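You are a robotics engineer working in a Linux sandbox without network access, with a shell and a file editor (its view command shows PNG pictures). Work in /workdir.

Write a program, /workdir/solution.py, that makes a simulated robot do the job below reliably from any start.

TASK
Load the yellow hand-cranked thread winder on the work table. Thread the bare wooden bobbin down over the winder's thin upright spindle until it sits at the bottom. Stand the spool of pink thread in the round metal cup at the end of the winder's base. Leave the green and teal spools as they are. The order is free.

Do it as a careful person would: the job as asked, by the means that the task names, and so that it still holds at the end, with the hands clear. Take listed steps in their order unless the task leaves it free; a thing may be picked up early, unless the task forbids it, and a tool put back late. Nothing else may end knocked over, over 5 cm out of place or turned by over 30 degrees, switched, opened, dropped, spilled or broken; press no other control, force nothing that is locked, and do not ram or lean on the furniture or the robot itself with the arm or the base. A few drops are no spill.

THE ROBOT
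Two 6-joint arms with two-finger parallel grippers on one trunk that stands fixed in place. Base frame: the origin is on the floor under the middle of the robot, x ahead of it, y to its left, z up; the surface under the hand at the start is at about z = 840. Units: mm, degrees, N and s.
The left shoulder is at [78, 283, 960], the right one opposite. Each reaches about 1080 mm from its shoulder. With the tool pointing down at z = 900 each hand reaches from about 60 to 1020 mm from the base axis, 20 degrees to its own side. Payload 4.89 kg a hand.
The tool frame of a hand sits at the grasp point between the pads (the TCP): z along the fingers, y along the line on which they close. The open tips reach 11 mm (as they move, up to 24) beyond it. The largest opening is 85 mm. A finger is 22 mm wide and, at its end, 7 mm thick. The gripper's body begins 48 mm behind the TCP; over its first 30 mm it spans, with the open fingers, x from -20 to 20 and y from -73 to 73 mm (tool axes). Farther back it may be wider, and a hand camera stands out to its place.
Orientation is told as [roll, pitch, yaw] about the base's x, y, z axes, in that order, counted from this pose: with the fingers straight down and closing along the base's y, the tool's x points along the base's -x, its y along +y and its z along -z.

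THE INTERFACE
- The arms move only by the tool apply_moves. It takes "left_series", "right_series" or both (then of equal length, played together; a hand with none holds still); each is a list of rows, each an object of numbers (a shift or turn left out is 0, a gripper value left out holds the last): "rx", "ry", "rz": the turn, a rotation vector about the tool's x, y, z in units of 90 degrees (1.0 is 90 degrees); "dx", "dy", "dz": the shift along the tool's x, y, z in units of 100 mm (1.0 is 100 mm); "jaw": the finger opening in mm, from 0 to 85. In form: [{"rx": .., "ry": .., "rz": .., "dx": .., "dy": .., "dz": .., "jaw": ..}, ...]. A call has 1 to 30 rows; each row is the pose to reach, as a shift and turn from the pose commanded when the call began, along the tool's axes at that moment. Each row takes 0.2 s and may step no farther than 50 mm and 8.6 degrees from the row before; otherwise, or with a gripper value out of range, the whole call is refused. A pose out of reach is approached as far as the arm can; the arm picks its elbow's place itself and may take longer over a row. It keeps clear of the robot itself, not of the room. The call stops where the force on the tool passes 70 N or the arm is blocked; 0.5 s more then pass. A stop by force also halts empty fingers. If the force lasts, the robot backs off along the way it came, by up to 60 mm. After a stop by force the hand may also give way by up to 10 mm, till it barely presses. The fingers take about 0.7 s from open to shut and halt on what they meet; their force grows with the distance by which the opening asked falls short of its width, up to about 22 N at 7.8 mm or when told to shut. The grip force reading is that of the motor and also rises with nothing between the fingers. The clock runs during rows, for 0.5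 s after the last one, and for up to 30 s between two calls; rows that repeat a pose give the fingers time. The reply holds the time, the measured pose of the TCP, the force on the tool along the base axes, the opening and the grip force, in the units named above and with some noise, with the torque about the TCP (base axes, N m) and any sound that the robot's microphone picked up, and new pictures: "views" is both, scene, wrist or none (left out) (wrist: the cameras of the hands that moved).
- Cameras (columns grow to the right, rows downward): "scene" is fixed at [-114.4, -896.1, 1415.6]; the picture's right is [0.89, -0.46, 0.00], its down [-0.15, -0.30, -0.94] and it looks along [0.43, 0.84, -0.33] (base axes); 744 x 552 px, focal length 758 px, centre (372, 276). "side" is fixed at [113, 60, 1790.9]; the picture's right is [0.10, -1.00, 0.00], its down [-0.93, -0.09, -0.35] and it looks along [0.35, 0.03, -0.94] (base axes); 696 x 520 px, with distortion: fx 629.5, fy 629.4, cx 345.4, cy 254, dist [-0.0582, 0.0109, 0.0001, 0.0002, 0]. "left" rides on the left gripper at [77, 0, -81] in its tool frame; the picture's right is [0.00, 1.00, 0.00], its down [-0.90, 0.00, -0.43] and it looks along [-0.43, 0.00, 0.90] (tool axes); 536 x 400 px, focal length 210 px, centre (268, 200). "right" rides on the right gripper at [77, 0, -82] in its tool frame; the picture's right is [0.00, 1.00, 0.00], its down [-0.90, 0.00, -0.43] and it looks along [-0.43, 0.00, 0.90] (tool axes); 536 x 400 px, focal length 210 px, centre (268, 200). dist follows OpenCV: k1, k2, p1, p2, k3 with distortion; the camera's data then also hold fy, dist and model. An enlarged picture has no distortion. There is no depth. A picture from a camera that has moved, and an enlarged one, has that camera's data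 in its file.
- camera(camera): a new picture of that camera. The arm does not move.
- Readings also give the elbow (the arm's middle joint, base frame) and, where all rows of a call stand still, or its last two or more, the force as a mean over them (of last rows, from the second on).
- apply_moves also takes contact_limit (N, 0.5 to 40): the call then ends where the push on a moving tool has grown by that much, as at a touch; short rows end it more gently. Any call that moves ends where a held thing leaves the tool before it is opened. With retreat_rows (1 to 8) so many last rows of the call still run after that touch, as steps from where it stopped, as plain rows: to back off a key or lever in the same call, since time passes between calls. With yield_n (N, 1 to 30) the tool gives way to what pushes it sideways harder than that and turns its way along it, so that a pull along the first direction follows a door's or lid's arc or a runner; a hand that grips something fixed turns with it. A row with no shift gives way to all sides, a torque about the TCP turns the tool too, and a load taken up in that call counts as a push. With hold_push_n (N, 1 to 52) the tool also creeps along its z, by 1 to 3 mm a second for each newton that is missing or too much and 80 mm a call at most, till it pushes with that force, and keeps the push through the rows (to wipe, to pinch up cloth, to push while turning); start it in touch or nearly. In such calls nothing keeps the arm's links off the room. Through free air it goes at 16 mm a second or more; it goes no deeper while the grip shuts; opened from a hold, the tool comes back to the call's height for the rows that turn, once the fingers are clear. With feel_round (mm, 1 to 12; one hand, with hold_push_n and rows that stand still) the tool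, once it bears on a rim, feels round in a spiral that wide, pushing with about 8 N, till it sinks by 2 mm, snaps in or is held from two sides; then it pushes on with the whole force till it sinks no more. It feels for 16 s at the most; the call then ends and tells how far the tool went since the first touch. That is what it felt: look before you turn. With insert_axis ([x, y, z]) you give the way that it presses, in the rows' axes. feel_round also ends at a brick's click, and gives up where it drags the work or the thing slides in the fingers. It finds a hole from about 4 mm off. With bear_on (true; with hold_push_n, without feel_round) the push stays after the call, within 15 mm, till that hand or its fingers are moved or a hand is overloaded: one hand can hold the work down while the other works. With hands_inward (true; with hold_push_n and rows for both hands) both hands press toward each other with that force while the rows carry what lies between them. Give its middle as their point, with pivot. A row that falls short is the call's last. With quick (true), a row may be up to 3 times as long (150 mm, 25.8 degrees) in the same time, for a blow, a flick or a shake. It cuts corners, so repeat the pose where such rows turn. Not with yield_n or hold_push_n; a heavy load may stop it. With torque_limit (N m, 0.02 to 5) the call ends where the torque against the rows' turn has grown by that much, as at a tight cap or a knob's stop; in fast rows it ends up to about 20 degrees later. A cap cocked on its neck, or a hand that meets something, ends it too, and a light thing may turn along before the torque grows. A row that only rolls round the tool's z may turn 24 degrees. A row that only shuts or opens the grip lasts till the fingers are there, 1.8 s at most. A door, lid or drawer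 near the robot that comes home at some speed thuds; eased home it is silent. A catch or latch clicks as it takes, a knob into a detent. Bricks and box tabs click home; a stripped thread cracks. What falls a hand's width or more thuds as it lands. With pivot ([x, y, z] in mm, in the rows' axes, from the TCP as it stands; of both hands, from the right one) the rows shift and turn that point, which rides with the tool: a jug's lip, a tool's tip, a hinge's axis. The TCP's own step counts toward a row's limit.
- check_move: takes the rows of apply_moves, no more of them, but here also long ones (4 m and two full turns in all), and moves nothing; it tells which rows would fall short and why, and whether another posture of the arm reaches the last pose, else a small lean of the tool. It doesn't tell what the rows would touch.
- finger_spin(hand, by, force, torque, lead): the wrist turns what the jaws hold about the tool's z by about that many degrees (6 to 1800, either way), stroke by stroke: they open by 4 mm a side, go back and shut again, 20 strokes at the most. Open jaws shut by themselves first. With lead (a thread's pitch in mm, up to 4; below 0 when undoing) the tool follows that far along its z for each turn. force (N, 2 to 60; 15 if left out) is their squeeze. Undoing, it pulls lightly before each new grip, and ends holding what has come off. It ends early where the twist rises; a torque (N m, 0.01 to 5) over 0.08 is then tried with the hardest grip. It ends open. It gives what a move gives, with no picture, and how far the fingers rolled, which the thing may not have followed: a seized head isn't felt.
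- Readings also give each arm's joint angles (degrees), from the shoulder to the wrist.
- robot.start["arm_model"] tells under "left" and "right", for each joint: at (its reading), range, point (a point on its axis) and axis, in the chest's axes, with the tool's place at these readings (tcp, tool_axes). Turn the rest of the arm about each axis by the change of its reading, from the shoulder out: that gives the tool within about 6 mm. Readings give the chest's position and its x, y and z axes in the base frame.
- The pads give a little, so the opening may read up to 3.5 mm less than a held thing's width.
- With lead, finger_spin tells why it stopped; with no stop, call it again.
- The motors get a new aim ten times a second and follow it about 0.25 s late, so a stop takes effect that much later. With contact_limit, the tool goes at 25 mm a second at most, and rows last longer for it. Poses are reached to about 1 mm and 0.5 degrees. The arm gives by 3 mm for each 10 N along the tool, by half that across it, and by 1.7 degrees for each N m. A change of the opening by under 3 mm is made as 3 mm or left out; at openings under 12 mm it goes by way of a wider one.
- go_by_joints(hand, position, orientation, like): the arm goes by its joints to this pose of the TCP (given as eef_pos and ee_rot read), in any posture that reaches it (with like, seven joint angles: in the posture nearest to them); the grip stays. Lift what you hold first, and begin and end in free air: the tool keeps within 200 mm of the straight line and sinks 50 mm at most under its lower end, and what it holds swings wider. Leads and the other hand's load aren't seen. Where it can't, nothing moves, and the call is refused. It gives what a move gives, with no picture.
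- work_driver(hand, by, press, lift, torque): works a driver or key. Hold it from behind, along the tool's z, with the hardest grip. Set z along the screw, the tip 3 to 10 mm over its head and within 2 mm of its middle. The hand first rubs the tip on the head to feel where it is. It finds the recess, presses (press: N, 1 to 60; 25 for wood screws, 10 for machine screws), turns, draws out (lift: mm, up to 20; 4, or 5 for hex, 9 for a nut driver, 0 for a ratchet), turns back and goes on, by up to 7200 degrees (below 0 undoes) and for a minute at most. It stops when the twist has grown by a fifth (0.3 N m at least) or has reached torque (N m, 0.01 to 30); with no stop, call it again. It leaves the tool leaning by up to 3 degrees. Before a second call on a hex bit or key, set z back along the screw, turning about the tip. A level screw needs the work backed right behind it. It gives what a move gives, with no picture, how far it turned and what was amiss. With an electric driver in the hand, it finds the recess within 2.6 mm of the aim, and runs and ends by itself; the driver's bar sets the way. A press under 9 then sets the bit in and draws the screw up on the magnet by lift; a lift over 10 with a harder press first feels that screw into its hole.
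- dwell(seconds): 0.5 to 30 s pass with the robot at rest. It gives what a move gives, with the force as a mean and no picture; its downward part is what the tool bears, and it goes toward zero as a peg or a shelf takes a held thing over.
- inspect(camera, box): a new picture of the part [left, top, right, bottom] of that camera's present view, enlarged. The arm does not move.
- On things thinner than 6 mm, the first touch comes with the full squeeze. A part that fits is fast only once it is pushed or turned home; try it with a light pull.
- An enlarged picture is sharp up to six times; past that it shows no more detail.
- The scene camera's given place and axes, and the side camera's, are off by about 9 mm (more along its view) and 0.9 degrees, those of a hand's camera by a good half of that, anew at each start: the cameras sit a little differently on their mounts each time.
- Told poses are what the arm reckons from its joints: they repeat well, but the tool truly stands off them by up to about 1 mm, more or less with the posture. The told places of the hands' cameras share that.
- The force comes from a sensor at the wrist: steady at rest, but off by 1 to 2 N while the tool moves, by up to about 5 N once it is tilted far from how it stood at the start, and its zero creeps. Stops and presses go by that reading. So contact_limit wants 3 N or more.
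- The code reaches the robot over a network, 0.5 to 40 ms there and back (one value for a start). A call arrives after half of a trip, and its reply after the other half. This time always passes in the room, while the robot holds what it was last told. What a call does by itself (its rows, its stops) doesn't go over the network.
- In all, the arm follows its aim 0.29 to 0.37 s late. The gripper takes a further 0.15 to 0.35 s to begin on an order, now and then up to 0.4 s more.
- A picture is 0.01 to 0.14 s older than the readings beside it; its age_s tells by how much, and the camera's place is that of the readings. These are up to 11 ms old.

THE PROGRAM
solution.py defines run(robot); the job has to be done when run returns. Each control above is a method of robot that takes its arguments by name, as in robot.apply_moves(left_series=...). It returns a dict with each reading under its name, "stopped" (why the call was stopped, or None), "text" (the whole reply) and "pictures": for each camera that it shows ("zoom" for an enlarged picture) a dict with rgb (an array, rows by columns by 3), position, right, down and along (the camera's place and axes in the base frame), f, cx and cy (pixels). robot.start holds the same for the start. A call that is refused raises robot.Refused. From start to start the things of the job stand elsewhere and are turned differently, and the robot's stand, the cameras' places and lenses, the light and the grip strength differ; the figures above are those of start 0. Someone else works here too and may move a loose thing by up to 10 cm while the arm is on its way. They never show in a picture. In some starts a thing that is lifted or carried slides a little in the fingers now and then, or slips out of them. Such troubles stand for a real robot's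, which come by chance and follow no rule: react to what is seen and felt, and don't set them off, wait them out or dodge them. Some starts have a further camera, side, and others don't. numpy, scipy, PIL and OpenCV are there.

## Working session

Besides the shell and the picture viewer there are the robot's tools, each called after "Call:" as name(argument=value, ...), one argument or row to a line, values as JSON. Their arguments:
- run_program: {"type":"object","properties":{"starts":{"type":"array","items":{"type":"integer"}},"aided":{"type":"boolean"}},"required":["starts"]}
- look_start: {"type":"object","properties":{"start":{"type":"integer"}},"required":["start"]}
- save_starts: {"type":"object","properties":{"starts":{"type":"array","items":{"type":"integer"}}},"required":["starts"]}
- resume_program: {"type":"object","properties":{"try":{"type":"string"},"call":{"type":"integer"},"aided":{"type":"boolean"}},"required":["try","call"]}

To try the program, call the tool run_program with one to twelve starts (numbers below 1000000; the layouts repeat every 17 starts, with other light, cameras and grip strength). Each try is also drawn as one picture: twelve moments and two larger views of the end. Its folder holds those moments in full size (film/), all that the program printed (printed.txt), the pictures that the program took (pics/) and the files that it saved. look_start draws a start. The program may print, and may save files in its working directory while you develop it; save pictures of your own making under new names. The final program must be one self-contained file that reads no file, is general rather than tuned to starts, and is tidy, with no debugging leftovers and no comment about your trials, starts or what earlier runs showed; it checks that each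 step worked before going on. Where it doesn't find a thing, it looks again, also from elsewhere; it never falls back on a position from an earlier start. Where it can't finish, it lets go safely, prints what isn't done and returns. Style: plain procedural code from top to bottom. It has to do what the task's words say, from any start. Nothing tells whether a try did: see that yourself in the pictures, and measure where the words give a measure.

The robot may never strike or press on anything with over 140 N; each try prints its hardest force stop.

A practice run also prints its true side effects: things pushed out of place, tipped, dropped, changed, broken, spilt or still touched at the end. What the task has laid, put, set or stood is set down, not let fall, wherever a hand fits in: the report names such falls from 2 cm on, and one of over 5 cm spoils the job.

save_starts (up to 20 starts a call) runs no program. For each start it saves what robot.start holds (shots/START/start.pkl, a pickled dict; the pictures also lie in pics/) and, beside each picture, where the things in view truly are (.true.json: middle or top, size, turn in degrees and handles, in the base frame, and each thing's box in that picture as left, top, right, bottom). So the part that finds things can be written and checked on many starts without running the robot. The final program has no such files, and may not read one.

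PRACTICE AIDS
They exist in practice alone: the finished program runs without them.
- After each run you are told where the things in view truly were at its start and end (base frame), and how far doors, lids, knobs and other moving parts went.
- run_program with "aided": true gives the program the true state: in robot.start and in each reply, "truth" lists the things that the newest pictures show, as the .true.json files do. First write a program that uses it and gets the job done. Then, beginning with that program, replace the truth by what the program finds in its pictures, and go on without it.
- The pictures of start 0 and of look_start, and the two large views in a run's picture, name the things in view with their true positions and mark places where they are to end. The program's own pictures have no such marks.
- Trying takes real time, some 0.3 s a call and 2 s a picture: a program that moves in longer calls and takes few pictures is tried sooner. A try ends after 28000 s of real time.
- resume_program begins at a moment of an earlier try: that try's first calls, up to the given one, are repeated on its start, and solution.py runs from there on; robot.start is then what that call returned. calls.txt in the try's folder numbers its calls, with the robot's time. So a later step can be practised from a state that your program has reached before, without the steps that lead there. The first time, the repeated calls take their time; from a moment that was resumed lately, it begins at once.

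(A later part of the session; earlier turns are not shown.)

View /workdir/v/a.png

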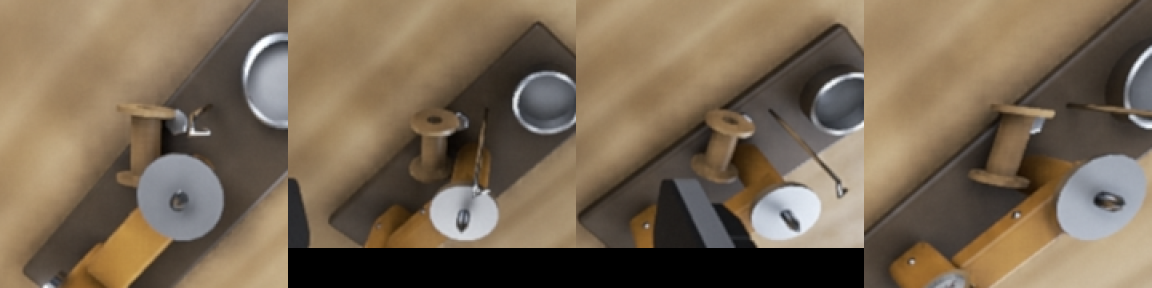

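```bash
cd /workdir && ls && cat main.py
```

```text
brief.sh
build.sh
cal.pkl
dat.py
hooks.py
lib0.py
main.py
main_v2.py
main_v3.py
mont.py
off.py
pics
runs
short.py
shots
solution.py
start0
story.py
stress.py
stress2.py
summ.py
t1.py
t10.py
t11.py
t12.py
t13.py
t14.py
t15.py
t2.py
t3.py
t4.py
t5.py
t6.py
t7.py
t8.py
t9.py
v
vis.py
"""Load the thread winder: the bobbin goes on the spindle, the pink spool in the cup.

The right hand does the job with its own camera. Round things are found by matching their outlines
with the edges in its pictures. Lengths are in mm and angles in degrees. A pose is
[x, y, z, roll, pitch, yaw] in the base frame. The winder's frame has its origin on the table under
the spindle, its first axis toward the cup and its third axis up.
"""
from itertools import product
from types import SimpleNamespace

import cv2
import numpy as np
from scipy.ndimage import distance_transform_edt
from scipy.optimize import least_squares
from scipy.spatial.transform import Rotation

UP = np.array([0.0, 0.0, 1.0])
TABLE_HEIGHT = 840.0
RIGHT_ARM_AXIS = np.array([60.0, -420.0])
LEFT_HAND_PARKED = np.array([450.0, 520.0, 1230.0, 0.0, 0.0, 0.0])

# Round things: stacked cylinders (radius, from, to along the axis) and further edges (radius, height).
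# "seat" is a place in the winder's frame: that of a part, or where a loose thing's middle has to end.
# "grip" is the point to hold, along the axis, and "depth" how far beyond the TCP that point should lie.
DISC = {"solids": [(20.9, -6, 0)], "rings": [], "seat": np.array([0, 0, 76.0])}
CUP = {"solids": [(23.0, -16.5, 0)], "rings": [(19.8, 0)], "seat": np.array([73, 0, 28.5])}
BOBBIN = {"name": "wooden bobbin", "colour": "wood", "height": 40.0, "grip": 18.5, "depth": -8.0,
          "solids": [(15.7, -20, -16.9), (7.8, -16.9, 16.9), (15.7, 16.9, 20)], "rings": [(5.3, -20), (5.3, 20)],
          "seat": np.array([0, 0, 96.0]), "play": 3.0, "undone": "the bobbin does not sit on the spindle"}
SPOOL = {"name": "pink spool", "colour": "pink", "height": 50.0, "grip": 21.0, "depth": -3.0,
         "solids": [(15.9, -25, -21), (14.5, -21, 21), (15.9, 21, 25)], "rings": [],
         "seat": np.array([73, 0, 41.0]), "play": 6.0, "undone": "the pink spool does not stand in the cup"}
FLANGE_RADIUS = 16.0
THREAD_RADIUS = 14.5
BASE_HEIGHT = 12.0

# Obstacles in the winder's frame: a rectangle (two ranges), a radius added all round, and the top.
WINDER = [(-2000, 2000, -2000, 2000, 0, 0),  # table
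          (-129, 106, -37.5, 37.5, 0, BASE_HEIGHT),  # base
          (-92, 0, -12, 12, 0, 68),  # beam
          (-97, -66, -15, 24, 0, 134),  # tower
          (-178, -96, -48, 48, 0, 155),  # wheel and crank
          (29, 39, 3, 19, 0, 101),  # thread guide
          (0, 0, 0, 0, 21, 76),  # disc
          (0, 0, 0, 0, 4, 94),  # spindle
          (73, 73, 0, 0, 23, 30)]  # cup

TRAVEL_HEIGHT = 200.0
CARRY_MARGIN = 16.0
CARRY_PACE = 15.0
ATTEMPTS = 12


class Setback(Exception):
    """A step did not work out; the hand is freed and the thing is looked for afresh."""


# ---------------------------------------------------------------- geometry

def unit(vectors):
    return vectors / np.linalg.norm(vectors, axis=-1, keepdims=True)


def lattice(spans, step):
    ticks = [np.arange(-round(span / step), round(span / step) + 1) * step for span in spans]
    return np.stack(np.meshgrid(*ticks, indexing="ij"), -1).reshape(-1, len(spans))


def leaning(lean, heading):
    lean, heading = np.radians([lean, heading])
    return np.array([np.sin(lean) * np.cos(heading), np.sin(lean) * np.sin(heading), np.cos(lean)])


def heading_of(vector):
    return np.degrees(np.arctan2(vector[1], vector[0]))


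def frame_along(axis, hint):
    side = unit(np.cross(axis, hint + np.array([1e-3, 2e-3, 0])))
    return np.column_stack([np.cross(side, axis), side, axis])


def tool_axes(pose):
    return Rotation.from_euler("xyz", pose[3:], degrees=True).as_matrix() * [-1, 1, -1]


def pose_at(point, in_tool, angles):
    """The pose with these angles that brings a point of the tool's frame to a point of the base frame."""
    pose = np.concatenate([point, angles]).astype(float)
    pose[:3] -= tool_axes(pose) @ in_tool
    return pose


def raised(pose, lift):
    return pose + [0, 0, lift, 0, 0, 0]


def half_height(shape, axis):
    return shape["height"] / 2 * abs(axis[2]) + FLANGE_RADIUS * np.linalg.norm(axis[:2])


def from_winder(job, points):
    return job.origin + points @ job.frame.T


def to_winder(job, points):
    return (points - job.origin) @ job.frame


# ---------------------------------------------------------------- pictures

def make_view(picture, mount):
    axes = Rotation.from_matrix(np.column_stack([picture["right"], picture["down"], picture["along"]]))
    view = {"told": (np.array(picture["position"], float), axes.as_matrix()), "f": picture["f"],
            "middle": np.array([picture["cx"], picture["cy"]]), "rgb": picture["rgb"].astype(np.float32), "edges": {}}
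    return remount(view, mount)


def remount(view, mount):
    """The view with the camera's told place corrected by the mount's error (shift, rotation vector)."""
    place, axes = view["told"]
    return dict(view, place=place + axes @ mount[:3],
                axes=axes @ Rotation.from_rotvec(mount[3:], degrees=True).as_matrix())


def project(view, points):
    local = (points - view["place"]) @ view["axes"]
    return view["f"] * local[..., :2] / np.maximum(local[..., 2:], 1.0) + view["middle"] - 0.5


def in_sight(view, points):
    """Whether points lie in the picture and above the fingers in it."""
    local = (points - view["place"]) @ view["axes"]
    pixels = project(view, points)
    inside = ((pixels > 6) & (pixels < np.array(view["rgb"].shape[1::-1]) - 6)).all(-1)
    return inside & (local[..., 1] < 0.16 * local[..., 2])


def sample(image, pixels):
    flat = pixels.reshape(-1, 2).astype(np.float32)
    count = len(flat)
    flat = np.pad(flat, ((0, -count % 1024), (0, 0))).reshape(-1, 1024, 2)
    values = cv2.remap(image, flat, None, cv2.INTER_LINEAR)
    return values.reshape(len(flat) * 1024, -1)[:count].reshape(pixels.shape[:-1] + image.shape[2:])


def tint(view, points):
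    """Redness and blueness at these points, as logarithms of the ratios to green."""
    logs = np.log(sample(view["rgb"], project(view, points)) + 8)
    return logs[..., ::2] - logs[..., 1:2]


def edge_field(view, spread):
    """The directions of the picture's edges as doubled angles, whatever their contrast, spread by some pixels."""
    spread = round(spread * 2) / 2
    if spread not in view["edges"]:
        if spread:
            field = cv2.GaussianBlur(edge_field(view, 0), (0, 0), spread) * (1 + spread ** 2 / 1.5) ** 0.5
        else:
            smooth = cv2.GaussianBlur(view["rgb"], (0, 0), 0.9)
            level = cv2.GaussianBlur(view["rgb"], (0, 0), 4.0) + 25
            gx = cv2.Scharr(smooth, -1, 1, 0) / 32 / level
            gy = cv2.Scharr(smooth, -1, 0, 1) / 32 / level
            xx, yy, xy = (gx * gx).mean(2), (gy * gy).mean(2), (gx * gy).mean(2)
            energy = cv2.GaussianBlur(xx + yy, (0, 0), 2.0) + 0.010 ** 2
            field = np.dstack([xx - yy, 2 * xy]) / (2 * energy[..., None])
        view["edges"][spread] = field
    return view["edges"][spread]


def outline(shape, centre, axis, eye, count):
    """Points on those edges of a shape that the eye sees, each with its step along the edge."""
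    frame = frame_along(axis, eye - centre)
    eye = (eye - centre) @ frame
    angle = (np.arange(count) + 0.5) * 2 * np.pi / count
    radial = np.column_stack([np.cos(angle), np.sin(angle), np.zeros(count)])
    around = np.cross(UP, radial) * 2 * np.pi / count
    circles = shape["rings"] + [(radius, end) for radius, *ends in shape["solids"] for end in ends]
    points = [radius * radial + height * UP for radius, height in circles]
    steps = [radius * around for radius, _ in circles]
    for (radius, low, high), sign in product(shape["solids"], (-1, 1)):
        if eye[0] > radius:
            pieces = max(1, round((high - low) * count / 100))
            heights = low + (np.arange(pieces)[:, None] + 0.5) * (high - low) / pieces
            cosine = radius / eye[0]
            points.append(radius * np.array([cosine, sign * np.sqrt(1 - cosine ** 2), 0]) + heights * UP)
            steps.append(np.tile(UP * (high - low) / pieces, (pieces, 1)))
    points, steps = np.vstack(points), np.vstack(steps)

    rays = eye - points + 1e-6
    squares = (rays[:, :2] ** 2).sum(1)
    nearest = -(points[:, :2] * rays[:, :2]).sum(1) / squares
    seen = np.ones(len(points), bool)
    for radius, low, high in shape["solids"]:
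        outside = (points[:, :2] ** 2).sum(1) - (radius - 0.05) ** 2
        half = np.sqrt(np.maximum(nearest ** 2 - outside / squares, 0))
        ends = np.sort((np.array([[low + 0.05], [high - 0.05]]) - points[:, 2]) / rays[:, 2], axis=0)
        seen &= np.minimum(nearest + half, ends[1]) <= np.maximum(np.maximum(nearest - half, ends[0]), 0)
    return centre + points[seen] @ frame.T, steps[seen] @ frame.T


def edge_match(view, shape, centre, axis, shifts, blur, count):
    """For each shift of the shape, how well its outline follows the picture's edges (0 to about 1)."""
    points, steps = outline(shape, centre, axis, view["place"], count)
    du, dv = (project(view, points + steps / 2) - project(view, points - steps / 2)).T
    length = np.hypot(du, dv) + 1e-6
    weights = np.column_stack([dv * dv - du * du, -2 * du * dv]) / length[:, None] / length.sum()
    scale = view["f"] / max((centre - view["place"]) @ view["axes"][:, 2], 1.0)
    field = sample(edge_field(view, min(blur * scale, 12)), project(view, points + shifts[:, None]))
    return (field * weights).sum((1, 2))


def sighting(shape, centre, axis=UP, match=0.0):
    return SimpleNamespace(shape=shape, centre=centre, axis=axis, match=match)


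def best_first(things):
    return sorted(things, key=lambda thing: -thing.match)


def slide_fit(views, thing, spans, step=1.0, frame=np.eye(3), finest=0.125):
    """Shift a thing over ever finer grids to where its outline matches best."""
    centre = thing.centre
    while True:
        shifts = lattice(spans, step) @ frame.T
        match = np.mean([edge_match(view, thing.shape, centre, thing.axis, shifts, 0.6 * step, 32 if step > 1 else 64)
                         for view in views], 0)
        centre = centre + shifts[match.argmax()]
        if step <= finest:
            return sighting(thing.shape, centre, thing.axis, match.max())
        spans = np.minimum(spans, 1.5 * step)
        step /= 2


def ray_fit(view, thing, span):
    """Fit a thing in one view, which tells its distance less well than its direction."""
    frame = frame_along(unit(thing.centre - view["place"]), view["axes"][:, 0]) * [1, 1, 4]
    return slide_fit([view], thing, [span, span, span / 4], frame=frame)


def lean_fit(views, thing, pivots):
    """Turn a fitted thing about the pivots, if its outline then matches clearly better."""
    best = thing
    for angle in (16, 8, 8, 4, 2):
        for pivot, sign in product(pivots, (-1, 1)):
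            axis = Rotation.from_rotvec(sign * angle * pivot, degrees=True).apply(best.axis)
            turned = slide_fit(views, sighting(best.shape, best.centre, axis), [4, 4, 4], 2.0)
            best = best_first([best, turned])[0]
    return best if best.match > thing.match + 0.08 else thing


def sweep(views, shape, axis, tiles):
    """The best place for a shape in each tile of 39 mm, the best first; more views count for more."""
    shifts = lattice([18, 18, 0], 3.0)
    found = []
    for tile in tiles:
        total, count = np.zeros(len(shifts)), np.zeros(len(shifts))
        for view in views:
            seen = in_sight(view, tile + shifts)
            if seen.any():
                total += seen * edge_match(view, shape, tile, axis, shifts, 1.2, 24)
                count += seen
        match = total / (count + 0.3)
        found.append(sighting(shape, tile + shifts[match.argmax()], axis, match.max()))
    return best_first(found)


def distinct(things):
    kept = []
    for thing in best_first(things):
        if all(np.linalg.norm((thing.centre - other.centre)[:2]) > 24 for other in kept):
            kept.append(thing)
    return kept


def colour_of(job, views, thing):
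    """The colour of a thing's waist, from the view that shows it best: "pink", "green" (or teal), "wood" or None."""
    view = min(views, key=lambda view: abs(unit(view["place"] - thing.centre) @ thing.axis))
    frame = frame_along(thing.axis, view["place"] - thing.centre)
    waist = np.array([THREAD_RADIUS * leaning(90, angle) + height * UP
                      for angle in (-20, 0, 20) for height in (-8, 0, 8)])
    red, blue = np.median(tint(view, thing.centre + waist @ frame.T), 0) - job.wood
    if 0.06 < red < 0.65 and blue > 0.15 and red + blue > 0.38:
        return "pink"
    if red < -0.17:
        return "green"
    return "wood" if -0.1 < red < 0.3 and blue < 0.13 else None


# ---------------------------------------------------------------- the arm

def hand_pose(job, hand="right"):
    return np.array([*job.reading[hand + "_eef_pos"], *job.reading[hand + "_ee_rot"]], float)


def spaced(waypoints, pace, turn):
    """Poses through the waypoints, at most pace mm and turn degrees apart."""
    poses = [waypoints[0]]
    for goal in waypoints[1:]:
        change = goal - poses[-1]
        count = int(max(np.linalg.norm(change[:3]) / pace, np.abs(change[3:]).sum() / turn)) + 1
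        poses += list(poses[-1] + change * np.arange(1, count + 1)[:, None] / count)
    return np.array(poses)


def rows_for(start, poses):
    axes = tool_axes(start)
    rows = []
    for pose in poses:
        shift = (pose[:3] - start[:3]) @ axes / 100
        turn = Rotation.from_matrix(axes.T @ tool_axes(pose)).as_rotvec(degrees=True) / 90
        rows.append(dict(zip(("dx", "dy", "dz", "rx", "ry", "rz"), np.concatenate([shift, turn]).tolist())))
    return rows


def follow(job, waypoints, pace=40.0, hand="right", **options):
    """Move through the waypoints; tells whether the hand arrived. Only a touch that was asked for may stop it."""
    poses = spaced([hand_pose(job, hand), *waypoints], pace, 7.0)[1:]
    for first in range(0, len(poses), 24):
        part = poses[first:first + 24]
        rows = rows_for(hand_pose(job, hand), part)
        job.reading = job.robot.apply_moves(**{hand + "_series": rows + rows[-1:]}, **options)
        stopped = job.reading["stopped"]
        if stopped and ("contact_limit" not in options or "left the tool" in stopped):
            raise Setback(stopped)
        if stopped or np.abs(hand_pose(job, hand) - part[-1]).max() > 4:
            return False
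    return True


def arrive(job, waypoints, pace=40.0, **options):
    if not follow(job, waypoints, pace, **options):
        raise Setback("the hand did not get to its place")


def set_jaw(job, opening):
    job.reading = job.robot.apply_moves(right_series=[{"jaw": float(opening)}] * 2)
< truncated lines 377-569 >
...n_table, on_base[::2]]) + half_height(shape, axis) * UP)[:40]:
        showing = [view for view in views if in_sight(view, thing.centre)]
        if len(found) < 8 and showing and colour_of(job, showing, thing) in colours:
            thing = slide_fit(showing, thing, [2, 2, 0], finest=0.5)
            thing.match *= len(showing) / (len(showing) + 0.3)
            thing.colour = colour_of(job, showing, thing)
            found.append(thing)
    return found


def look_twice(job, point, turn=0):
    """Enlarged pictures of a place from two sides."""
    views = []
    for yaw in ((45, -45), (45, 135), (-90, 0))[turn]:
        height = point[2] - job.origin[2]
        follow(job, overhead_route(job, pose_at(point, [-40, 0, max(TRAVEL_HEIGHT - height, 130)], [0, 0, yaw])))
        views.append(look(job, point, 62))
    return views


def heading_fit(views, thing):
    """Turn a lying thing a little on the table, to where its outline matches best."""
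    axes = [leaning(90, heading_of(thing.axis) + angle) for angle in range(-6, 7, 2)]
    return best_first(slide_fit(views, sighting(thing.shape, thing.centre, axis), [3, 3, 3]) for axis in axes)[0]


def examine(job, guess, turn):
    """Look closely at a candidate; gives it as it really stands, leans or lies, or None if it is not the thing."""
    shape = guess.shape
    views = look_twice(job, guess.centre, turn)
    ground = guess.centre - half_height(shape, guess.axis) * UP
    upright = [UP]
    lying = [leaning(90, heading) for heading in range(0, 180, 10)]
    aslant = [leaning(lean, heading) for lean in (22, 45, 68) for heading in range(0, 360, 24)]
    fits = []
    for axes in (upright, lying, aslant):
        starts = [sighting(shape, ground + (half_height(shape, axis) + 6) * UP, axis) for axis in axes]
        for rough in best_first(slide_fit(views, start, [18, 18, 12], 3.0, finest=1.5) for start in starts)[:2]:
            fine = heading_fit(views, rough) if axes is lying else slide_fit(views, rough, [5, 5, 5])
            fits.append(lean_fit(views, fine, frame_along(fine.axis, UP).T[:2]))
        if best_first(fits)[0].match > 0.5:
            break
    thing = best_first(fits)[0]
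    bottom = thing.centre[2] - half_height(shape, thing.axis) - job.origin[2]
    supported = bottom < winder_height(job, thing.centre, 30) + 6
    if thing.match < 0.4 or not supported or colour_of(job, views, thing) != shape["colour"]:
        return None
    return sighting(shape, thing.centre - min(bottom, 0) * UP, thing.axis, thing.match)


def standing_things(job, views):
    found = scan(job, views, SPOOL, UP, ("pink", "green")) + scan(job, views, BOBBIN, UP, ("wood",))
    return distinct([thing for thing in found if thing.match > 0.28])


def guesses_for(job, views, shape, standing, turn):
    """Where a thing may be, the likeliest place first; each turn gives more places."""
    found = list(standing)
    if turn or not any(thing.colour == shape["colour"] and thing.match > 0.42 for thing in standing):
        for heading in range(0, 180, 12):
            found += scan(job, views, shape, leaning(90, heading), (shape["colour"],))
    guesses = [thing for thing in distinct(found) if thing.colour == shape["colour"]][:1 + 2 * turn]
    seats = [sighting(shape, from_winder(job, other["seat"])) for other in (BOBBIN, SPOOL)]
    return guesses + seats if turn else guesses


def note_obstacles(job, thing, standing):
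    """Keep clear of what is loaded already and of whatever else stands on the bare table."""
    others = [other for other in job.loaded if other.shape is not thing.shape]
    others += [other for other in standing
               if np.linalg.norm((other.centre - thing.centre)[:2]) > 26 and not winder_height(job, other.centre, 8)]
    job.obstacles = []
    for other in others:
        u, v, height = to_winder(job, other.centre)
        job.obstacles.append((u, u, v, v, FLANGE_RADIUS + 2, height + other.shape["height"] / 2))


def find(job, shape, thing):
    """Look over the table and note what stands there; search for the thing, unless it has just been seen."""
    for turn in range(3):
        views = survey(job, turn)
        standing = standing_things(job, views)
        for guess in [] if thing else guesses_for(job, views, shape, standing, turn):
            thing = thing or examine(job, guess, turn)
        if thing:
            note_obstacles(job, thing, standing)
            return thing
    return None


def is_seated(job, thing):
    miss = thing.centre - from_winder(job, thing.shape["seat"])
    return abs(thing.axis[2]) > 0.99 and np.linalg.norm(miss[:2]) < thing.shape["play"] and abs(miss[2]) < 2.5


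# ---------------------------------------------------------------- handling

def standing_angles(axis):
    """The roll and pitch of the hand that set an axis of the tool's frame upright."""
    x, y, z = axis * [-1, 1, -1] * (-1 if axis[2] > 0 else 1)
    return np.degrees([np.arctan2(y, z), -np.arctan2(x, np.hypot(y, z))])


def yaws_along(heading):
    return [yaw for yaw in heading % 180 + np.array([-180, 0]) if -105 <= yaw <= 175]


def side_grips(thing):
    """Ways to take a thing by its sides; those cost least that let the hand stand it upright easily."""
    shape = thing.shape
    yaws = range(-105, 176, 15) if abs(thing.axis[2]) > 0.99 else yaws_along(heading_of(thing.axis))
    options = []
    for yaw, pitch in product(yaws, (0, -15, 15, -30, 30, 40, 50, -40)):
        axes = tool_axes([0, 0, 0, 0, pitch, yaw])
        standing = abs(standing_angles(thing.axis @ axes)[1])
        near_end = -shape["grip"] * thing.axis * np.sign(thing.axis @ axes[:, 2])
        places = [(0, near_end)] if standing < 54 else [(60, 0), (66, near_end), (66, -near_end)]
        for (extra, place), depth, opening in product(places, {shape["depth"], 3, 9, 15}, (60, 44)):
            cost = (standing + abs(pitch) + 60 - opening) / 4 + 3 * (pitch < -30) + 0.8 * (depth - shape["depth"])
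            options.append((cost + extra, pose_at(thing.centre + place, [0, 0, depth], [0, pitch, yaw]), opening))
    return options


def face_grips(thing):
    """Ways to take a lying thing by its two faces, which serve to fetch it from a tight place."""
    options = []
    for yaw, pitch, aside, depth in product(yaws_along(heading_of(thing.axis) + 90), (0, -15, 15, -30, 30),
                                            (0, -6, 6), (15, 19)):
        pose = pose_at(thing.centre, [aside, 0, depth], [0, pitch, yaw])
        options.append((100 + abs(pitch) / 4 + abs(aside) / 2 + depth / 2, pose, thing.shape["height"] + 14))
    return options if abs(thing.axis[2]) < 0.2 else []


def pick(job, thing):
    """Go down on a thing, checking on the way that it still is where it was seen, and grip it."""
    pose, opening = easiest(job, side_grips(thing) + face_grips(thing))
    set_jaw(job, opening)
    arrive(job, overhead_route(job, raised(pose, 60)))
    for lift in (60, 0):
        for _ in range(4):
            arrive(job, [raised(pose, lift)], contact_limit=6)
            seen = slide_fit([look(job, thing.centre, 48)], thing, [12, 12, 4])
            drift = (seen.centre - thing.centre) * [1, 1, 0]
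            if seen.match < 0.3 or np.linalg.norm(drift) > 7:
                raise Setback("it is no longer where it was seen")
            thing, pose = seen, pose + [*drift, 0, 0, 0]
            if np.linalg.norm(drift) < 1.3:
                break
        else:
            raise Setback("it does not keep still")
    note_held(job, thing)
    gripped = job.held.centre
    set_jaw(job, 0)
    carry(job, pose)
    check_held(job)
    if np.linalg.norm(job.held.centre - gripped) > 12:
        lower(job, raised(pose, 6))
        release(job)
        raise Setback("it has slid too far in the fingers")


def holding(job):
    return job.held is not None and 12 < job.reading["right_grip_width"] < job.held.shape["height"] + 4


def opening_to_let_go(job):
    return job.reading["right_grip_width"] + 17


def held_thing(job):
    """The held thing in the base frame."""
    pose = hand_pose(job)
    axes = tool_axes(pose)
    return sighting(job.held.shape, pose[:3] + axes @ job.held.centre, axes @ job.held.axis)


def note_held(job, thing):
    pose = hand_pose(job)
    axes = tool_axes(pose)
    job.held = sighting(thing.shape, (thing.centre - pose[:3]) @ axes, thing.axis @ axes)


def check_held(job):
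    """See that the thing is still in the fingers, and just where."""
    if not holding(job):
        raise Setback("it is not in the fingers")
    axes = tool_axes(hand_pose(job))
    thing = held_thing(job)
    views = [look(job, thing.centre, 48)]
    thing = lean_fit(views, slide_fit(views, thing, [12, 4, 20], frame=axes), [axes[:, 1]])
    if thing.match < 0.25:
        raise Setback("it cannot be made out in the fingers")
    note_held(job, thing)


def standing_pose(job, centre, yaw):
    return pose_at(centre, job.held.centre, [*standing_angles(job.held.axis), yaw])


def carry(job, goal):
    """Take the held thing slowly up and across to above the goal, no higher than what is in the way demands."""
    path = spaced([hand_pose(job), goal], 10.0, 6.0)
    heights = [carrying_height(job, pose) for pose in path]
    across = [raised(pose, max(heights) - pose[2]) for pose in (path[0], goal)]
    arrive(job, across + [raised(goal, heights[-1] - goal[2])], CARRY_PACE)


def lower(job, goal):
    """Go down till the held thing touches; gives how far above the goal that was."""
    follow(job, [raised(goal, -6)], 10.0, contact_limit=5)
    return hand_pose(job)[2] - goal[2]


def release(job):
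    """Open the fingers, unless they have shut on nothing, and rise clear."""
    if holding(job):
        job.left_at = held_thing(job)
        set_jaw(job, opening_to_let_go(job))
    job.held = None
    follow(job, overhead_route(job, hand_pose(job))[:1], 25.0)


def put_in_seat(job):
    shape = job.held.shape
    if np.abs(standing_angles(job.held.axis)).max() > 20:
        raise Setback("it has to be stood up and taken anew")
    side = np.sign(to_winder(job, hand_pose(job)[:3])[1])
    for place in (shape["seat"] + [0, 100 * side, 0], shape["seat"]):
        carry(job, standing_pose(job, from_winder(job, place), job.yaw))
        check_held(job)
    for nudge in [np.zeros(3)] * 2 + [0.6 * shape["play"] * leaning(90, angle) for angle in range(0, 360, 60)]:
        goal = standing_pose(job, from_winder(job, shape["seat"] + nudge), job.yaw)
        if clearance(job, goal, opening_to_let_go(job)) < 2:
            raise Setback("this grip leaves the fingers no room at the seat")
        carry(job, goal)
        if lower(job, goal) < 4:
            return release(job)
        carry(job, goal)
        check_held(job)
    raise Setback("it does not go down into its seat")


def set_down(job):
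    """Put the held thing on a bare spot of the table nearby, upright if the grip allows."""
    angles = standing_angles(job.held.axis)
    if np.abs(angles).max() > 57:
        angles = np.zeros(2)
    height = half_height(job.held.shape, tool_axes([0, 0, 0, *angles, 0]) @ job.held.axis)
    here = to_winder(job, hand_pose(job)[:3])
    spots = []
    for spot, free in job.bare_spots:
        free = min(free, offsets(spot[None], WINDER[1:] + job.obstacles)[0].min())
        spots.append((np.linalg.norm((spot - here)[:2]) / 20 - min(free, 80) / 4, from_winder(job, spot + height * UP)))
    options = [(cost, pose_at(centre, job.held.centre, [*angles, yaw]), opening_to_let_go(job))
               for cost, centre in sorted(spots, key=lambda spot: spot[0])[:12] for yaw in range(-105, 176, 30)]
    goal, _ = easiest(job, options)
    carry(job, goal)
    check_held(job)
    if angles.any():
        centre = goal[:3] + tool_axes(goal) @ job.held.centre
        goal = standing_pose(job, np.append(centre[:2], job.origin[2] + height), goal[5])
        carry(job, goal)
    lower(job, raised(goal, -15))


def free_hand(job):
    """Set down whatever is in the fingers, if need be straight below them, and rise clear."""
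    for _ in range(2):
        if job.held:
            job.reading = job.robot.dwell(seconds=1.5)
        if not holding(job):
            break
        try:
            set_down(job)
            break
        except Setback as setback:
            print("Setting down:", setback)
    else:
        pose = hand_pose(job)
        lower(job, raised(pose, job.origin[2] + 25 - pose[2]))
    release(job)


def load(job, shape, expected=None):
    """Bring one thing to its seat; gives it as it was then seen there, or None."""
    job.left_at = expected
    for attempt in range(ATTEMPTS + 1):
        try:
            free_hand(job)
            guess, job.left_at = job.left_at, None
            thing = guess and examine(job, guess, 0)
            if not (thing and is_seated(job, thing)):
                thing = find(job, shape, thing)
            if thing is None:
                print(f"The {shape['name']} was not found.")
                return None
            if is_seated(job, thing):
                return thing
            if attempt < ATTEMPTS:
                pick(job, thing)
                put_in_seat(job)
        except (Setback, job.robot.Refused) as setback:
            print(f"The {shape['name']}: {setback}")
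    return None


# ---------------------------------------------------------------- the job

def prepare(job):
    """Move the left hand out of the way, learn the right hand's camera and measure the winder."""
    picture = job.robot.start["pictures"].get("right") or job.robot.camera(camera="right")["pictures"]["right"]
    lens = make_view(picture, job.mount)
    pose = hand_pose(job)
    job.lens = ((lens["place"] - pose[:3]) @ tool_axes(pose), tool_axes(pose).T @ lens["axes"], lens)
    for _ in range(3):
        try:
            follow(job, [LEFT_HAND_PARKED], hand="left")
            measure_winder(job)
            return True
        except (Setback, job.robot.Refused) as setback:
            print("The winder:", setback)
            job.mount = np.zeros(6)
    return False


def run(robot):
    job = SimpleNamespace(robot=robot, reading=robot.start, mount=np.zeros(6), held=None, left_at=None,
                          loaded=[], obstacles=[], bare_spots=[])
    if not prepare(job):
        print("Not done: the winder was not found, so neither the bobbin nor the pink spool is loaded.")
        return

    undone = []
    for shape in (BOBBIN, SPOOL):
        thing = load(job, shape)
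        if thing:
            job.loaded.append(thing)
        else:
            undone.append(shape["undone"])
    if BOBBIN["undone"] not in undone and not load(job, BOBBIN, job.loaded[0]):
        undone.append(BOBBIN["undone"])

    try:
        free_hand(job)
    except (Setback, robot.Refused) as setback:
        undone.append(f"the hand is not clear ({setback})")
    print("Not done: " + "; ".join(undone) + "." if undone else "The winder is loaded.")
```

```bash
cd /workdir && cat build.sh && echo ---- && cat hooks.py && echo ---- && cat stress.py && echo ---- && cat stress2.py && echo ---- && cat story.py
```

```text
#!/bin/bash
cd /workdir; cat main.py "$@" > solution.py; python3 -c "import ast;ast.parse(open('solution.py').read())" && wc -l solution.py
----


# ---- development logging
import time as _time
np.set_printoptions(precision=2, suppress=True, linewidth=220)
def _log(*a):
    with open('log.txt', 'a') as f: print(*a, file=f)
def _fmt(x):
    if isinstance(x, SimpleNamespace) and hasattr(x, 'centre'):
        return f"<{x.shape.get('name','part')} {x.centre} ax {x.axis} m {x.match:.2f} {getattr(x,'colour','')}>"
    if isinstance(x, (list, tuple)): return '[' + ', '.join(_fmt(y) for y in x[:5]) + ']'
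    return str(x)
_last = {}
def _true(job):
    t = _last.get('truth') or []
    return [(x['name'][:6], x['centre'], x['tilt'], x['yaw']) for x in t if x['name'] in ('wooden bobbin', 'thread spool') and not (x['yaw'] == 135 and x['tilt'] == 0)]
class _Spy:
    def __init__(s, robot): s._r = robot; s.start = robot.start; s.Refused = robot.Refused; s.n = 0; s.p = 0
    def __getattr__(s, k):
        f = getattr(s._r, k)
        def g(**kw):
            r = f(**kw); s.n += 1
            if k == 'inspect': s.p += 1; _last['truth'] = r.get('truth'); _log(f'  #{s.n} pic {s.p}', _true(None) or '')
            if k in ('apply_moves', 'dwell'):
                _log(f'  #{s.n} t', r['clock'], r['right_eef_pos'], r['right_ee_rot'], 'F', r['right_force'], 'w', r['right_grip_width'], r['right_gripper_force'], (r['stopped'] or '')[:70], [l[:150] for l in r['text'].split('\n') if 'sound' in l or 'reach' in l or 'heard' in l] or '')
            if k == 'check_move' and 'every row' not in r['text']: _log('  check', r['text'][:170])
            return r
        return g
def _wrap(name, show):
    f = globals()[name]
    def g(*a, **k):
        t = _time.process_time()
        try: r = f(*a, **k)
        except Setback as e:
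            _log(name, 'SETBACK', e); raise
        s = show(a, r)
        if s is not None: _log(name, s, f'({_time.process_time()-t:.1f}s)')
        return r
    globals()[name] = g
_wrap('ray_fit', lambda a, r: f'{r.match:.2f}')
_wrap('measure_winder', lambda a, r: f'origin {a[0].origin} u {a[0].frame[:,0]} mount {a[0].mount}')
_wrap('scan', lambda a, r: _fmt(distinct(r)) if a[3][2] > .9 else _fmt(distinct(r)[:2]))
_wrap('examine', lambda a, r: _fmt(a[1]) + ' -> ' + _fmt(r))
_wrap('find', lambda a, r: f'obst {np.array(a[0].obstacles)[:, [0,2,5]].tolist() if a[0].obstacles else []} spots {len(a[0].bare_spots)} wood {a[0].wood}' if 0 else f'obst {[np.round(o)[[0,2,5]].tolist() for o in a[0].obstacles]} spots {len(a[0].bare_spots)} wood {a[0].wood}')
_wrap('easiest', lambda a, r: f'{r[0]} open {r[1]} gap {clearance(a[0], r[0], r[1]):.1f}')
_wrap('check_held', lambda a, r: _fmt(a[0].held) + ' abs ' + str(hand_pose(a[0])[:3] + tool_axes(hand_pose(a[0])) @ a[0].held.centre))
_wrap('lower', lambda a, r: f'{r:.1f}')
_wrap('is_seated', lambda a, r: r)
_wrap('pick', lambda a, r: 'ok')
_wrap('put_in_seat', lambda a, r: 'ok')
_wrap('set_down', lambda a, r: 'ok')
import sys as _sys
_sf = slide_fit
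def slide_fit(*a, **k):
    r = _sf(*a, **k)
    who = _sys._getframe(1).f_code.co_name
    if who in ('pick', 'check_held'): _log('    fit in', who, _fmt(r))
    return r
_lf = lean_fit
def lean_fit(*a, **k):
    r = _lf(*a, **k)
    if r is not a[1]: _log('    lean', _fmt(r))
    return r
_run = run
def run(robot):
    _run(_Spy(robot))
----

# ---- practice only: drop things on purpose
_rng = None
_drops = {'wooden bobbin': 2, 'pink spool': 1}
_pis = put_in_seat
def put_in_seat(job):
    global _rng
    if _rng is None: _rng = np.random.default_rng(int(abs(job.robot.start['left_eef_pos'][0]) * 10 + job.robot.start['pictures']['right']['rgb'].mean() * 100))
    name = job.held.shape['name']
    if _drops[name] > 0 and np.abs(standing_angles(job.held.axis)).max() < 20:
        _drops[name] -= 1
        place = np.array([_rng.uniform(-60, 20), _rng.uniform(65, 95), 60])
        goal = standing_pose(job, from_winder(job, place), _rng.uniform(-80, 10))
        carry(job, goal)
        goal[2] = job.origin[2] + _rng.uniform(80, 105); goal[4] = _rng.choice([-1, 1]) * _rng.uniform(25, 40)
        arrive(job, [goal], 15)
        set_jaw(job, 50); job.held = None
        _log('DROPPED')
        raise Setback('dropped on purpose')
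    return _pis(job)
----

# ---- practice only: lay things against the base on purpose
_rng = None
_drops = {'wooden bobbin': 1, 'pink spool': 1}
_lay = {'wooden bobbin': 1, 'pink spool': 1}
_pis = put_in_seat
def put_in_seat(job):
    global _rng
    if _rng is None: _rng = np.random.default_rng(int(abs(job.robot.start['left_eef_pos'][0]) * 10 + job.robot.start['pictures']['right']['rgb'].mean() * 100))
    name = job.held.shape['name']
    if _lay[name] > 0 and abs(job.held.axis[1]) > 0.9:
        _lay[name] -= 1
        h = _rng.uniform(-12, 12); ax = leaning(90, h)
        v = 39 + job.held.shape['height'] / 2 * abs(ax[1]) + 16 * abs(ax[0])
        c = from_winder(job, np.array([_rng.uniform(-35, 75), v, 16]))
        goal, _ = easiest(job, [(abs(p), pose_at(c, job.held.centre, [0, p, y]), opening_to_let_go(job)) for y in yaws_along(h + 135 + 90) for p in (0, 15, -15, 30, -30)])
        carry(job, goal); lower(job, goal); release(job)
        _log('DROPPED against the base')
        job.left_at = None
        raise Setback('laid against the base on purpose')
    if _drops[name] > 0 and np.abs(standing_angles(job.held.axis)).max() < 20:
        _drops[name] -= 1
        place = np.array([_rng.uniform(-60, 20), _rng.uniform(95, 120), 60])
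        goal = standing_pose(job, from_winder(job, place), _rng.uniform(-80, 10))
        carry(job, goal)
        goal[2] = job.origin[2] + _rng.uniform(70, 85); goal[4] = _rng.choice([-1, 1]) * _rng.uniform(38, 45)
        arrive(job, [goal], 15)
        set_jaw(job, 50); job.held = None
        _log('DROPPED')
        raise Setback('dropped on purpose')
    return _pis(job)
_sg = side_grips
def side_grips(thing):
    return [] if _lay[thing.shape['name']] > 0 and abs(thing.axis[2]) < 0.2 else _sg(thing)
----
import sys,re
for d in sys.argv[1:]:
    print('==',d); last={}
    for l in open(d+'/log.txt'):
        l=l.rstrip()
        m=re.match(r"\s+#(\d+) pic (\d+) ?(.*)",l)
        if m:
            last={t[0]:t[1:] for t in eval(m[3] or '[]')}; pic=m[2]; call=m[1]; continue
        if re.match(r'examine|easiest|lower|.*SETBACK|DROPPED|\s+lean|is_seated True|  check',l) or 'heard' in l or 'sound' in l:
            if 'stood up' in l: continue
            if l.startswith('examine'):
                k='wooden' if 'bobbin' in l else 'thread'
                g=re.search(r'm ([\d.]+) \w*> ->',l)
                l=f"#{call} p{pic} exam g{g[1]} "+l.split('->')[1].split('(')[0]+' T'+str(last.get(k))
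            l=re.sub(r'\(\d+\.\ds\)|wooden |pink |ax \[-?0\.\s+-?0\.\s+-?1\.\]','',l)
            l=re.sub(r'(\d\d\.\d)\d',r'\1',l); l=re.sub(r'\.0([,\]\)])',r'\1',l)
            print(re.sub(r'\s+',' ',l)[:150])
    print('END',last)
```

```bash
cd /workdir && sed -n 285,490p main.py
```

```text
    if red < -0.17:
        return "green"
    return "wood" if -0.1 < red < 0.3 and blue < 0.13 else None


# ---------------------------------------------------------------- the arm

def hand_pose(job, hand="right"):
    return np.array([*job.reading[hand + "_eef_pos"], *job.reading[hand + "_ee_rot"]], float)


def spaced(waypoints, pace, turn):
    """Poses through the waypoints, at most pace mm and turn degrees apart."""
    poses = [waypoints[0]]
    for goal in waypoints[1:]:
        change = goal - poses[-1]
        count = int(max(np.linalg.norm(change[:3]) / pace, np.abs(change[3:]).sum() / turn)) + 1
        poses += list(poses[-1] + change * np.arange(1, count + 1)[:, None] / count)
    return np.array(poses)


def rows_for(start, poses):
    axes = tool_axes(start)
    rows = []
    for pose in poses:
        shift = (pose[:3] - start[:3]) @ axes / 100
        turn = Rotation.from_matrix(axes.T @ tool_axes(pose)).as_rotvec(degrees=True) / 90
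        rows.append(dict(zip(("dx", "dy", "dz", "rx", "ry", "rz"), np.concatenate([shift, turn]).tolist())))
    return rows


def follow(job, waypoints, pace=40.0, hand="right", **options):
    """Move through the waypoints; tells whether the hand arrived. Only a touch that was asked for may stop it."""
    poses = spaced([hand_pose(job, hand), *waypoints], pace, 7.0)[1:]
    for first in range(0, len(poses), 24):
        part = poses[first:first + 24]
        rows = rows_for(hand_pose(job, hand), part)
        job.reading = job.robot.apply_moves(**{hand + "_series": rows + rows[-1:]}, **options)
        stopped = job.reading["stopped"]
        if stopped and ("contact_limit" not in options or "left the tool" in stopped):
            raise Setback(stopped)
        if stopped or np.abs(hand_pose(job, hand) - part[-1]).max() > 4:
            return False
    return True


def arrive(job, waypoints, pace=40.0, **options):
    if not follow(job, waypoints, pace, **options):
        raise Setback("the hand did not get to its place")


def set_jaw(job, opening):
    job.reading = job.robot.apply_moves(right_series=[{"jaw": float(opening)}] * 2)
    return job.reading["right_grip_width"]


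def overhead_route(job, goal):
    """Up, across above everything on the table, and down to the goal."""
    return [raised(pose, max(job.origin[2] + TRAVEL_HEIGHT - pose[2], 0)) for pose in (hand_pose(job), goal)] + [goal]


def reachable(job, goal):
    poses = spaced([hand_pose(job), *overhead_route(job, goal)], 200, 45)
    return "every row is in reach" in job.robot.check_move(right_series=rows_for(poses[0], poses[1:]))["text"]


def look(job, point=None, radius=None):
    """A picture of the right hand's camera: of the field beyond the fingers, or enlarged round a point."""
    place, axes, lens = job.lens
    size = np.array(lens["rgb"].shape[1::-1])
    low, high = size * [1 / 6, 0], size * [5 / 6, 2 / 3]
    if point is not None:
        pose = hand_pose(job)
        local = ((point - pose[:3]) @ tool_axes(pose) - place) @ axes
        scale = lens["f"] / max(local[2], 20.0)
        half = np.clip(radius * scale / size[1], 0.09, 0.5) * size
        middle = np.clip(local[:2] * scale + lens["middle"], half, size - half)
        low, high = middle - half, middle + half
    reply = job.robot.inspect(camera="right", box=[round(float(edge)) for edge in (*low, *high)])
    return make_view(reply["pictures"]["zoom"], job.mount)


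# ---------------------------------------------------------------- keeping clear

def hand_spheres(job, pose, openings):
    """Spheres (x, y, z in the winder's frame, radius) round the hand, its wrist and what it holds."""
    spheres = [(85, 0, -97, 24), (55, 0, -112, 18), (0, 0, -70, 22), (0, 0, -105, 42), (0, 0, -145, 45),
               (0, 0, -190, 50), (0, 0, -242, 60)]
    for opening, side in product(openings, (-1, 1)):
        tip = np.sqrt(57.15 ** 2 - (opening / 2 - 5.4) ** 2) - 33
        finger = [(x, 3.5, tip - back, 3.5) for x in (-7.5, 0, 7.5) for back in (3.5, 11, 19)]
        finger += [(0, 6, tip - 28, 11), (0, 17, tip - 44, 16), (0, 14, tip - 70, 20), (0, 8, tip - 95, 22)]
        spheres += [(x, side * (opening / 2 + y), z, radius) for x, y, z, radius in finger]
    if job.held:
        frame = frame_along(job.held.axis, UP)
        face = [np.zeros(3)] + [(FLANGE_RADIUS - 3) * leaning(90, angle) for angle in range(0, 360, 36)]
        spheres += [(*job.held.centre + frame @ (point + end * (job.held.shape["height"] / 2 - 3) * UP), 3)
                    for point in face for end in (-1, 1)]
    spheres = np.array(spheres, float)
    axes = tool_axes(pose)
    wrist = pose[:3] - 242 * axes[:, 2]
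    reach = wrist[:2] - RIGHT_ARM_AXIS
    across = leaning(90, heading_of(reach) - np.degrees(np.arcsin(min(127 / np.linalg.norm(reach), 1))) - 90)
    forearm = wrist - 100 * unit(np.cross(across, axes[:, 2])) + np.outer([0, 127], across)
    places = np.vstack([pose[:3] + spheres[:, :3] @ axes.T, forearm])
    return to_winder(job, places), np.append(spheres[:, 3], [60, 60])


def offsets(places, obstacles):
    """For each place and obstacle: the level distance between them, and the height over the obstacle's top."""
    boxes = np.array(obstacles, float)
    beside = np.maximum(np.maximum(boxes[:, 0:4:2] - places[:, None, :2], places[:, None, :2] - boxes[:, 1:4:2]), 0)
    return np.maximum(np.linalg.norm(beside, axis=2) - boxes[:, 4], 0), places[:, 2:] - boxes[:, 5]


def winder_height(job, point, reach):
    """How high the winder rises over the table within this level distance of a point."""
    level, _ = offsets(to_winder(job, point)[None], WINDER)
    return np.array(WINDER)[level[0] <= reach, -1].max()


def clearance(job, pose, opening):
    """The least gap between the hand, open or gripping, and the obstacles; the held thing is left out."""
    empty = SimpleNamespace(**dict(vars(job), held=None))
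    places, radii = hand_spheres(empty, pose, (opening, 2 * FLANGE_RADIUS))
    level, over = offsets(places, WINDER + job.obstacles)
    return (np.hypot(level, np.maximum(over, 0)) - radii[:, None]).min()


def carrying_height(job, pose):
    """The lowest height of the TCP at which the hand and its load pass safely over the obstacles."""
    places, radii = hand_spheres(job, pose, (2 * FLANGE_RADIUS,))
    level, over = offsets(places, WINDER + job.obstacles)
    return pose[2] + CARRY_MARGIN - (over - radii[:, None])[level < radii[:, None] + 6].min()


def easiest(job, options):
    """Of options (cost, pose, opening): the one in reach that is cheapest, roomiest and leans least away."""
    ranked = []
    for cost, pose, opening in options:
        gap = clearance(job, pose, opening)
        if gap > 2.5:
            wrist_ahead = max(-tool_axes(pose)[0, 2], 0)
            ranked.append((cost - min(gap, 14) + 25 * wrist_ahead + abs(pose[5] - job.yaw) / 45, pose, opening))
    for _, pose, opening in sorted(ranked, key=lambda option: option[0])[:60]:
        if reachable(job, pose):
            return pose, opening
    raise Setback("no room for the hand")


# ---------------------------------------------------------------- finding the winder

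def winder_candidates(view, table):
    """Pairs of a disc and a cup, the right way apart and in line with the yellow beam, the best first."""
    tiles = lattice([270, 390, 0], 39.0) + [*view["place"][:2] + [100, 0], table]
    discs, cups = ([slide_fit([view], part, [2, 2, 0], finest=1)
                    for part in sweep([view], shape, UP, tiles + shape["seat"][2] * UP)[:10]] for shape in (DISC, CUP))
    pairs = []
    for disc, cup in product(discs, cups):
        along = (cup.centre - disc.centre) * [1, 1, 0]
        if abs(np.linalg.norm(along) - CUP["seat"][0]) < 9:
            beam = disc.centre - np.outer([30, 37, 44, 51], unit(along)) - 8 * UP
            metal = disc.centre + lattice([8, 8, 0], 8)
            if np.median(tint(view, beam)[:, 1]) < np.median(tint(view, metal)[:, 1]) - 0.25:
                pairs.append((disc, cup))
    return sorted(pairs, key=lambda pair: -pair[0].match - pair[1].match)


def find_winder(job):
    for (x, y, yaw), rise in zip([(450, 60, 0), (530, 0, 0), (400, -170, 0), (380, 150, -45), (520, -150, 60),
                                  (450, 60, 30), (450, 60, -30)], (0, 0, 0, 0, 0, 35, -35)):
        follow(job, [np.array([x, y, TABLE_HEIGHT + 330, 0, 0, yaw])])
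        for parts in winder_candidates(look(job), TABLE_HEIGHT + rise)[:2]:
            view = look(job, (parts[0].centre + parts[1].centre) / 2, 80)
            parts = [ray_fit(view, part, 8) for part in parts]
            if min(part.match for part in parts) > 0.45:
                return parts
    raise Setback("the winder was not found")


def adjust(sights, places):
    """The mount's error and the parts' places that best explain sights (told camera, part's number, seen place)."""
    def errors(unknowns):
        turn = Rotation.from_rotvec(unknowns[3:6], degrees=True).as_matrix()
        guessed = unknowns[6:].reshape(-1, 3)
        misses = [unknowns[:3] / 5, unknowns[3:6] / 0.6, (guessed - places).ravel() / 30]
        for (place, axes), number, seen in sights:
            miss = ((guessed[number] - place) @ axes - unknowns[:3]) @ turn - seen
            along = miss @ unit(seen)
            misses += [(miss - along * unit(seen)) / 0.15, [along / 2]]
        return np.concatenate(misses)

    unknowns = least_squares(errors, np.append(np.zeros(6), places), loss="soft_l1").x
    return unknowns[:6], unknowns[6:].reshape(-1, 3)


def measure_winder(job):
    """Look at the disc and the cup from all round: that gives their places and how the camera really sits."""
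    places = np.array([part.centre for part in find_winder(job)])
    sights = []
    for roll, pitch, yaw, aim in ((0, 0, 0, (0, 0, 230)), (0, 0, 90, (35, 0, 140)), (0, -20, 45, (20, 30, 160)),
                                  (20, 0, 0, (35, 0, 170)), (0, 0, -90, (35, 0, 130)), (0, -20, -45, (35, 0, 170)),
                                  (0, 0, -45, (20, -40, 125))):
        follow(job, [pose_at([*places.mean(0)[:2], places[0, 2]], aim, [roll, pitch, yaw])])
        view = look(job, places.mean(0), 75)
        for number, shape in enumerate((DISC, CUP)):
```

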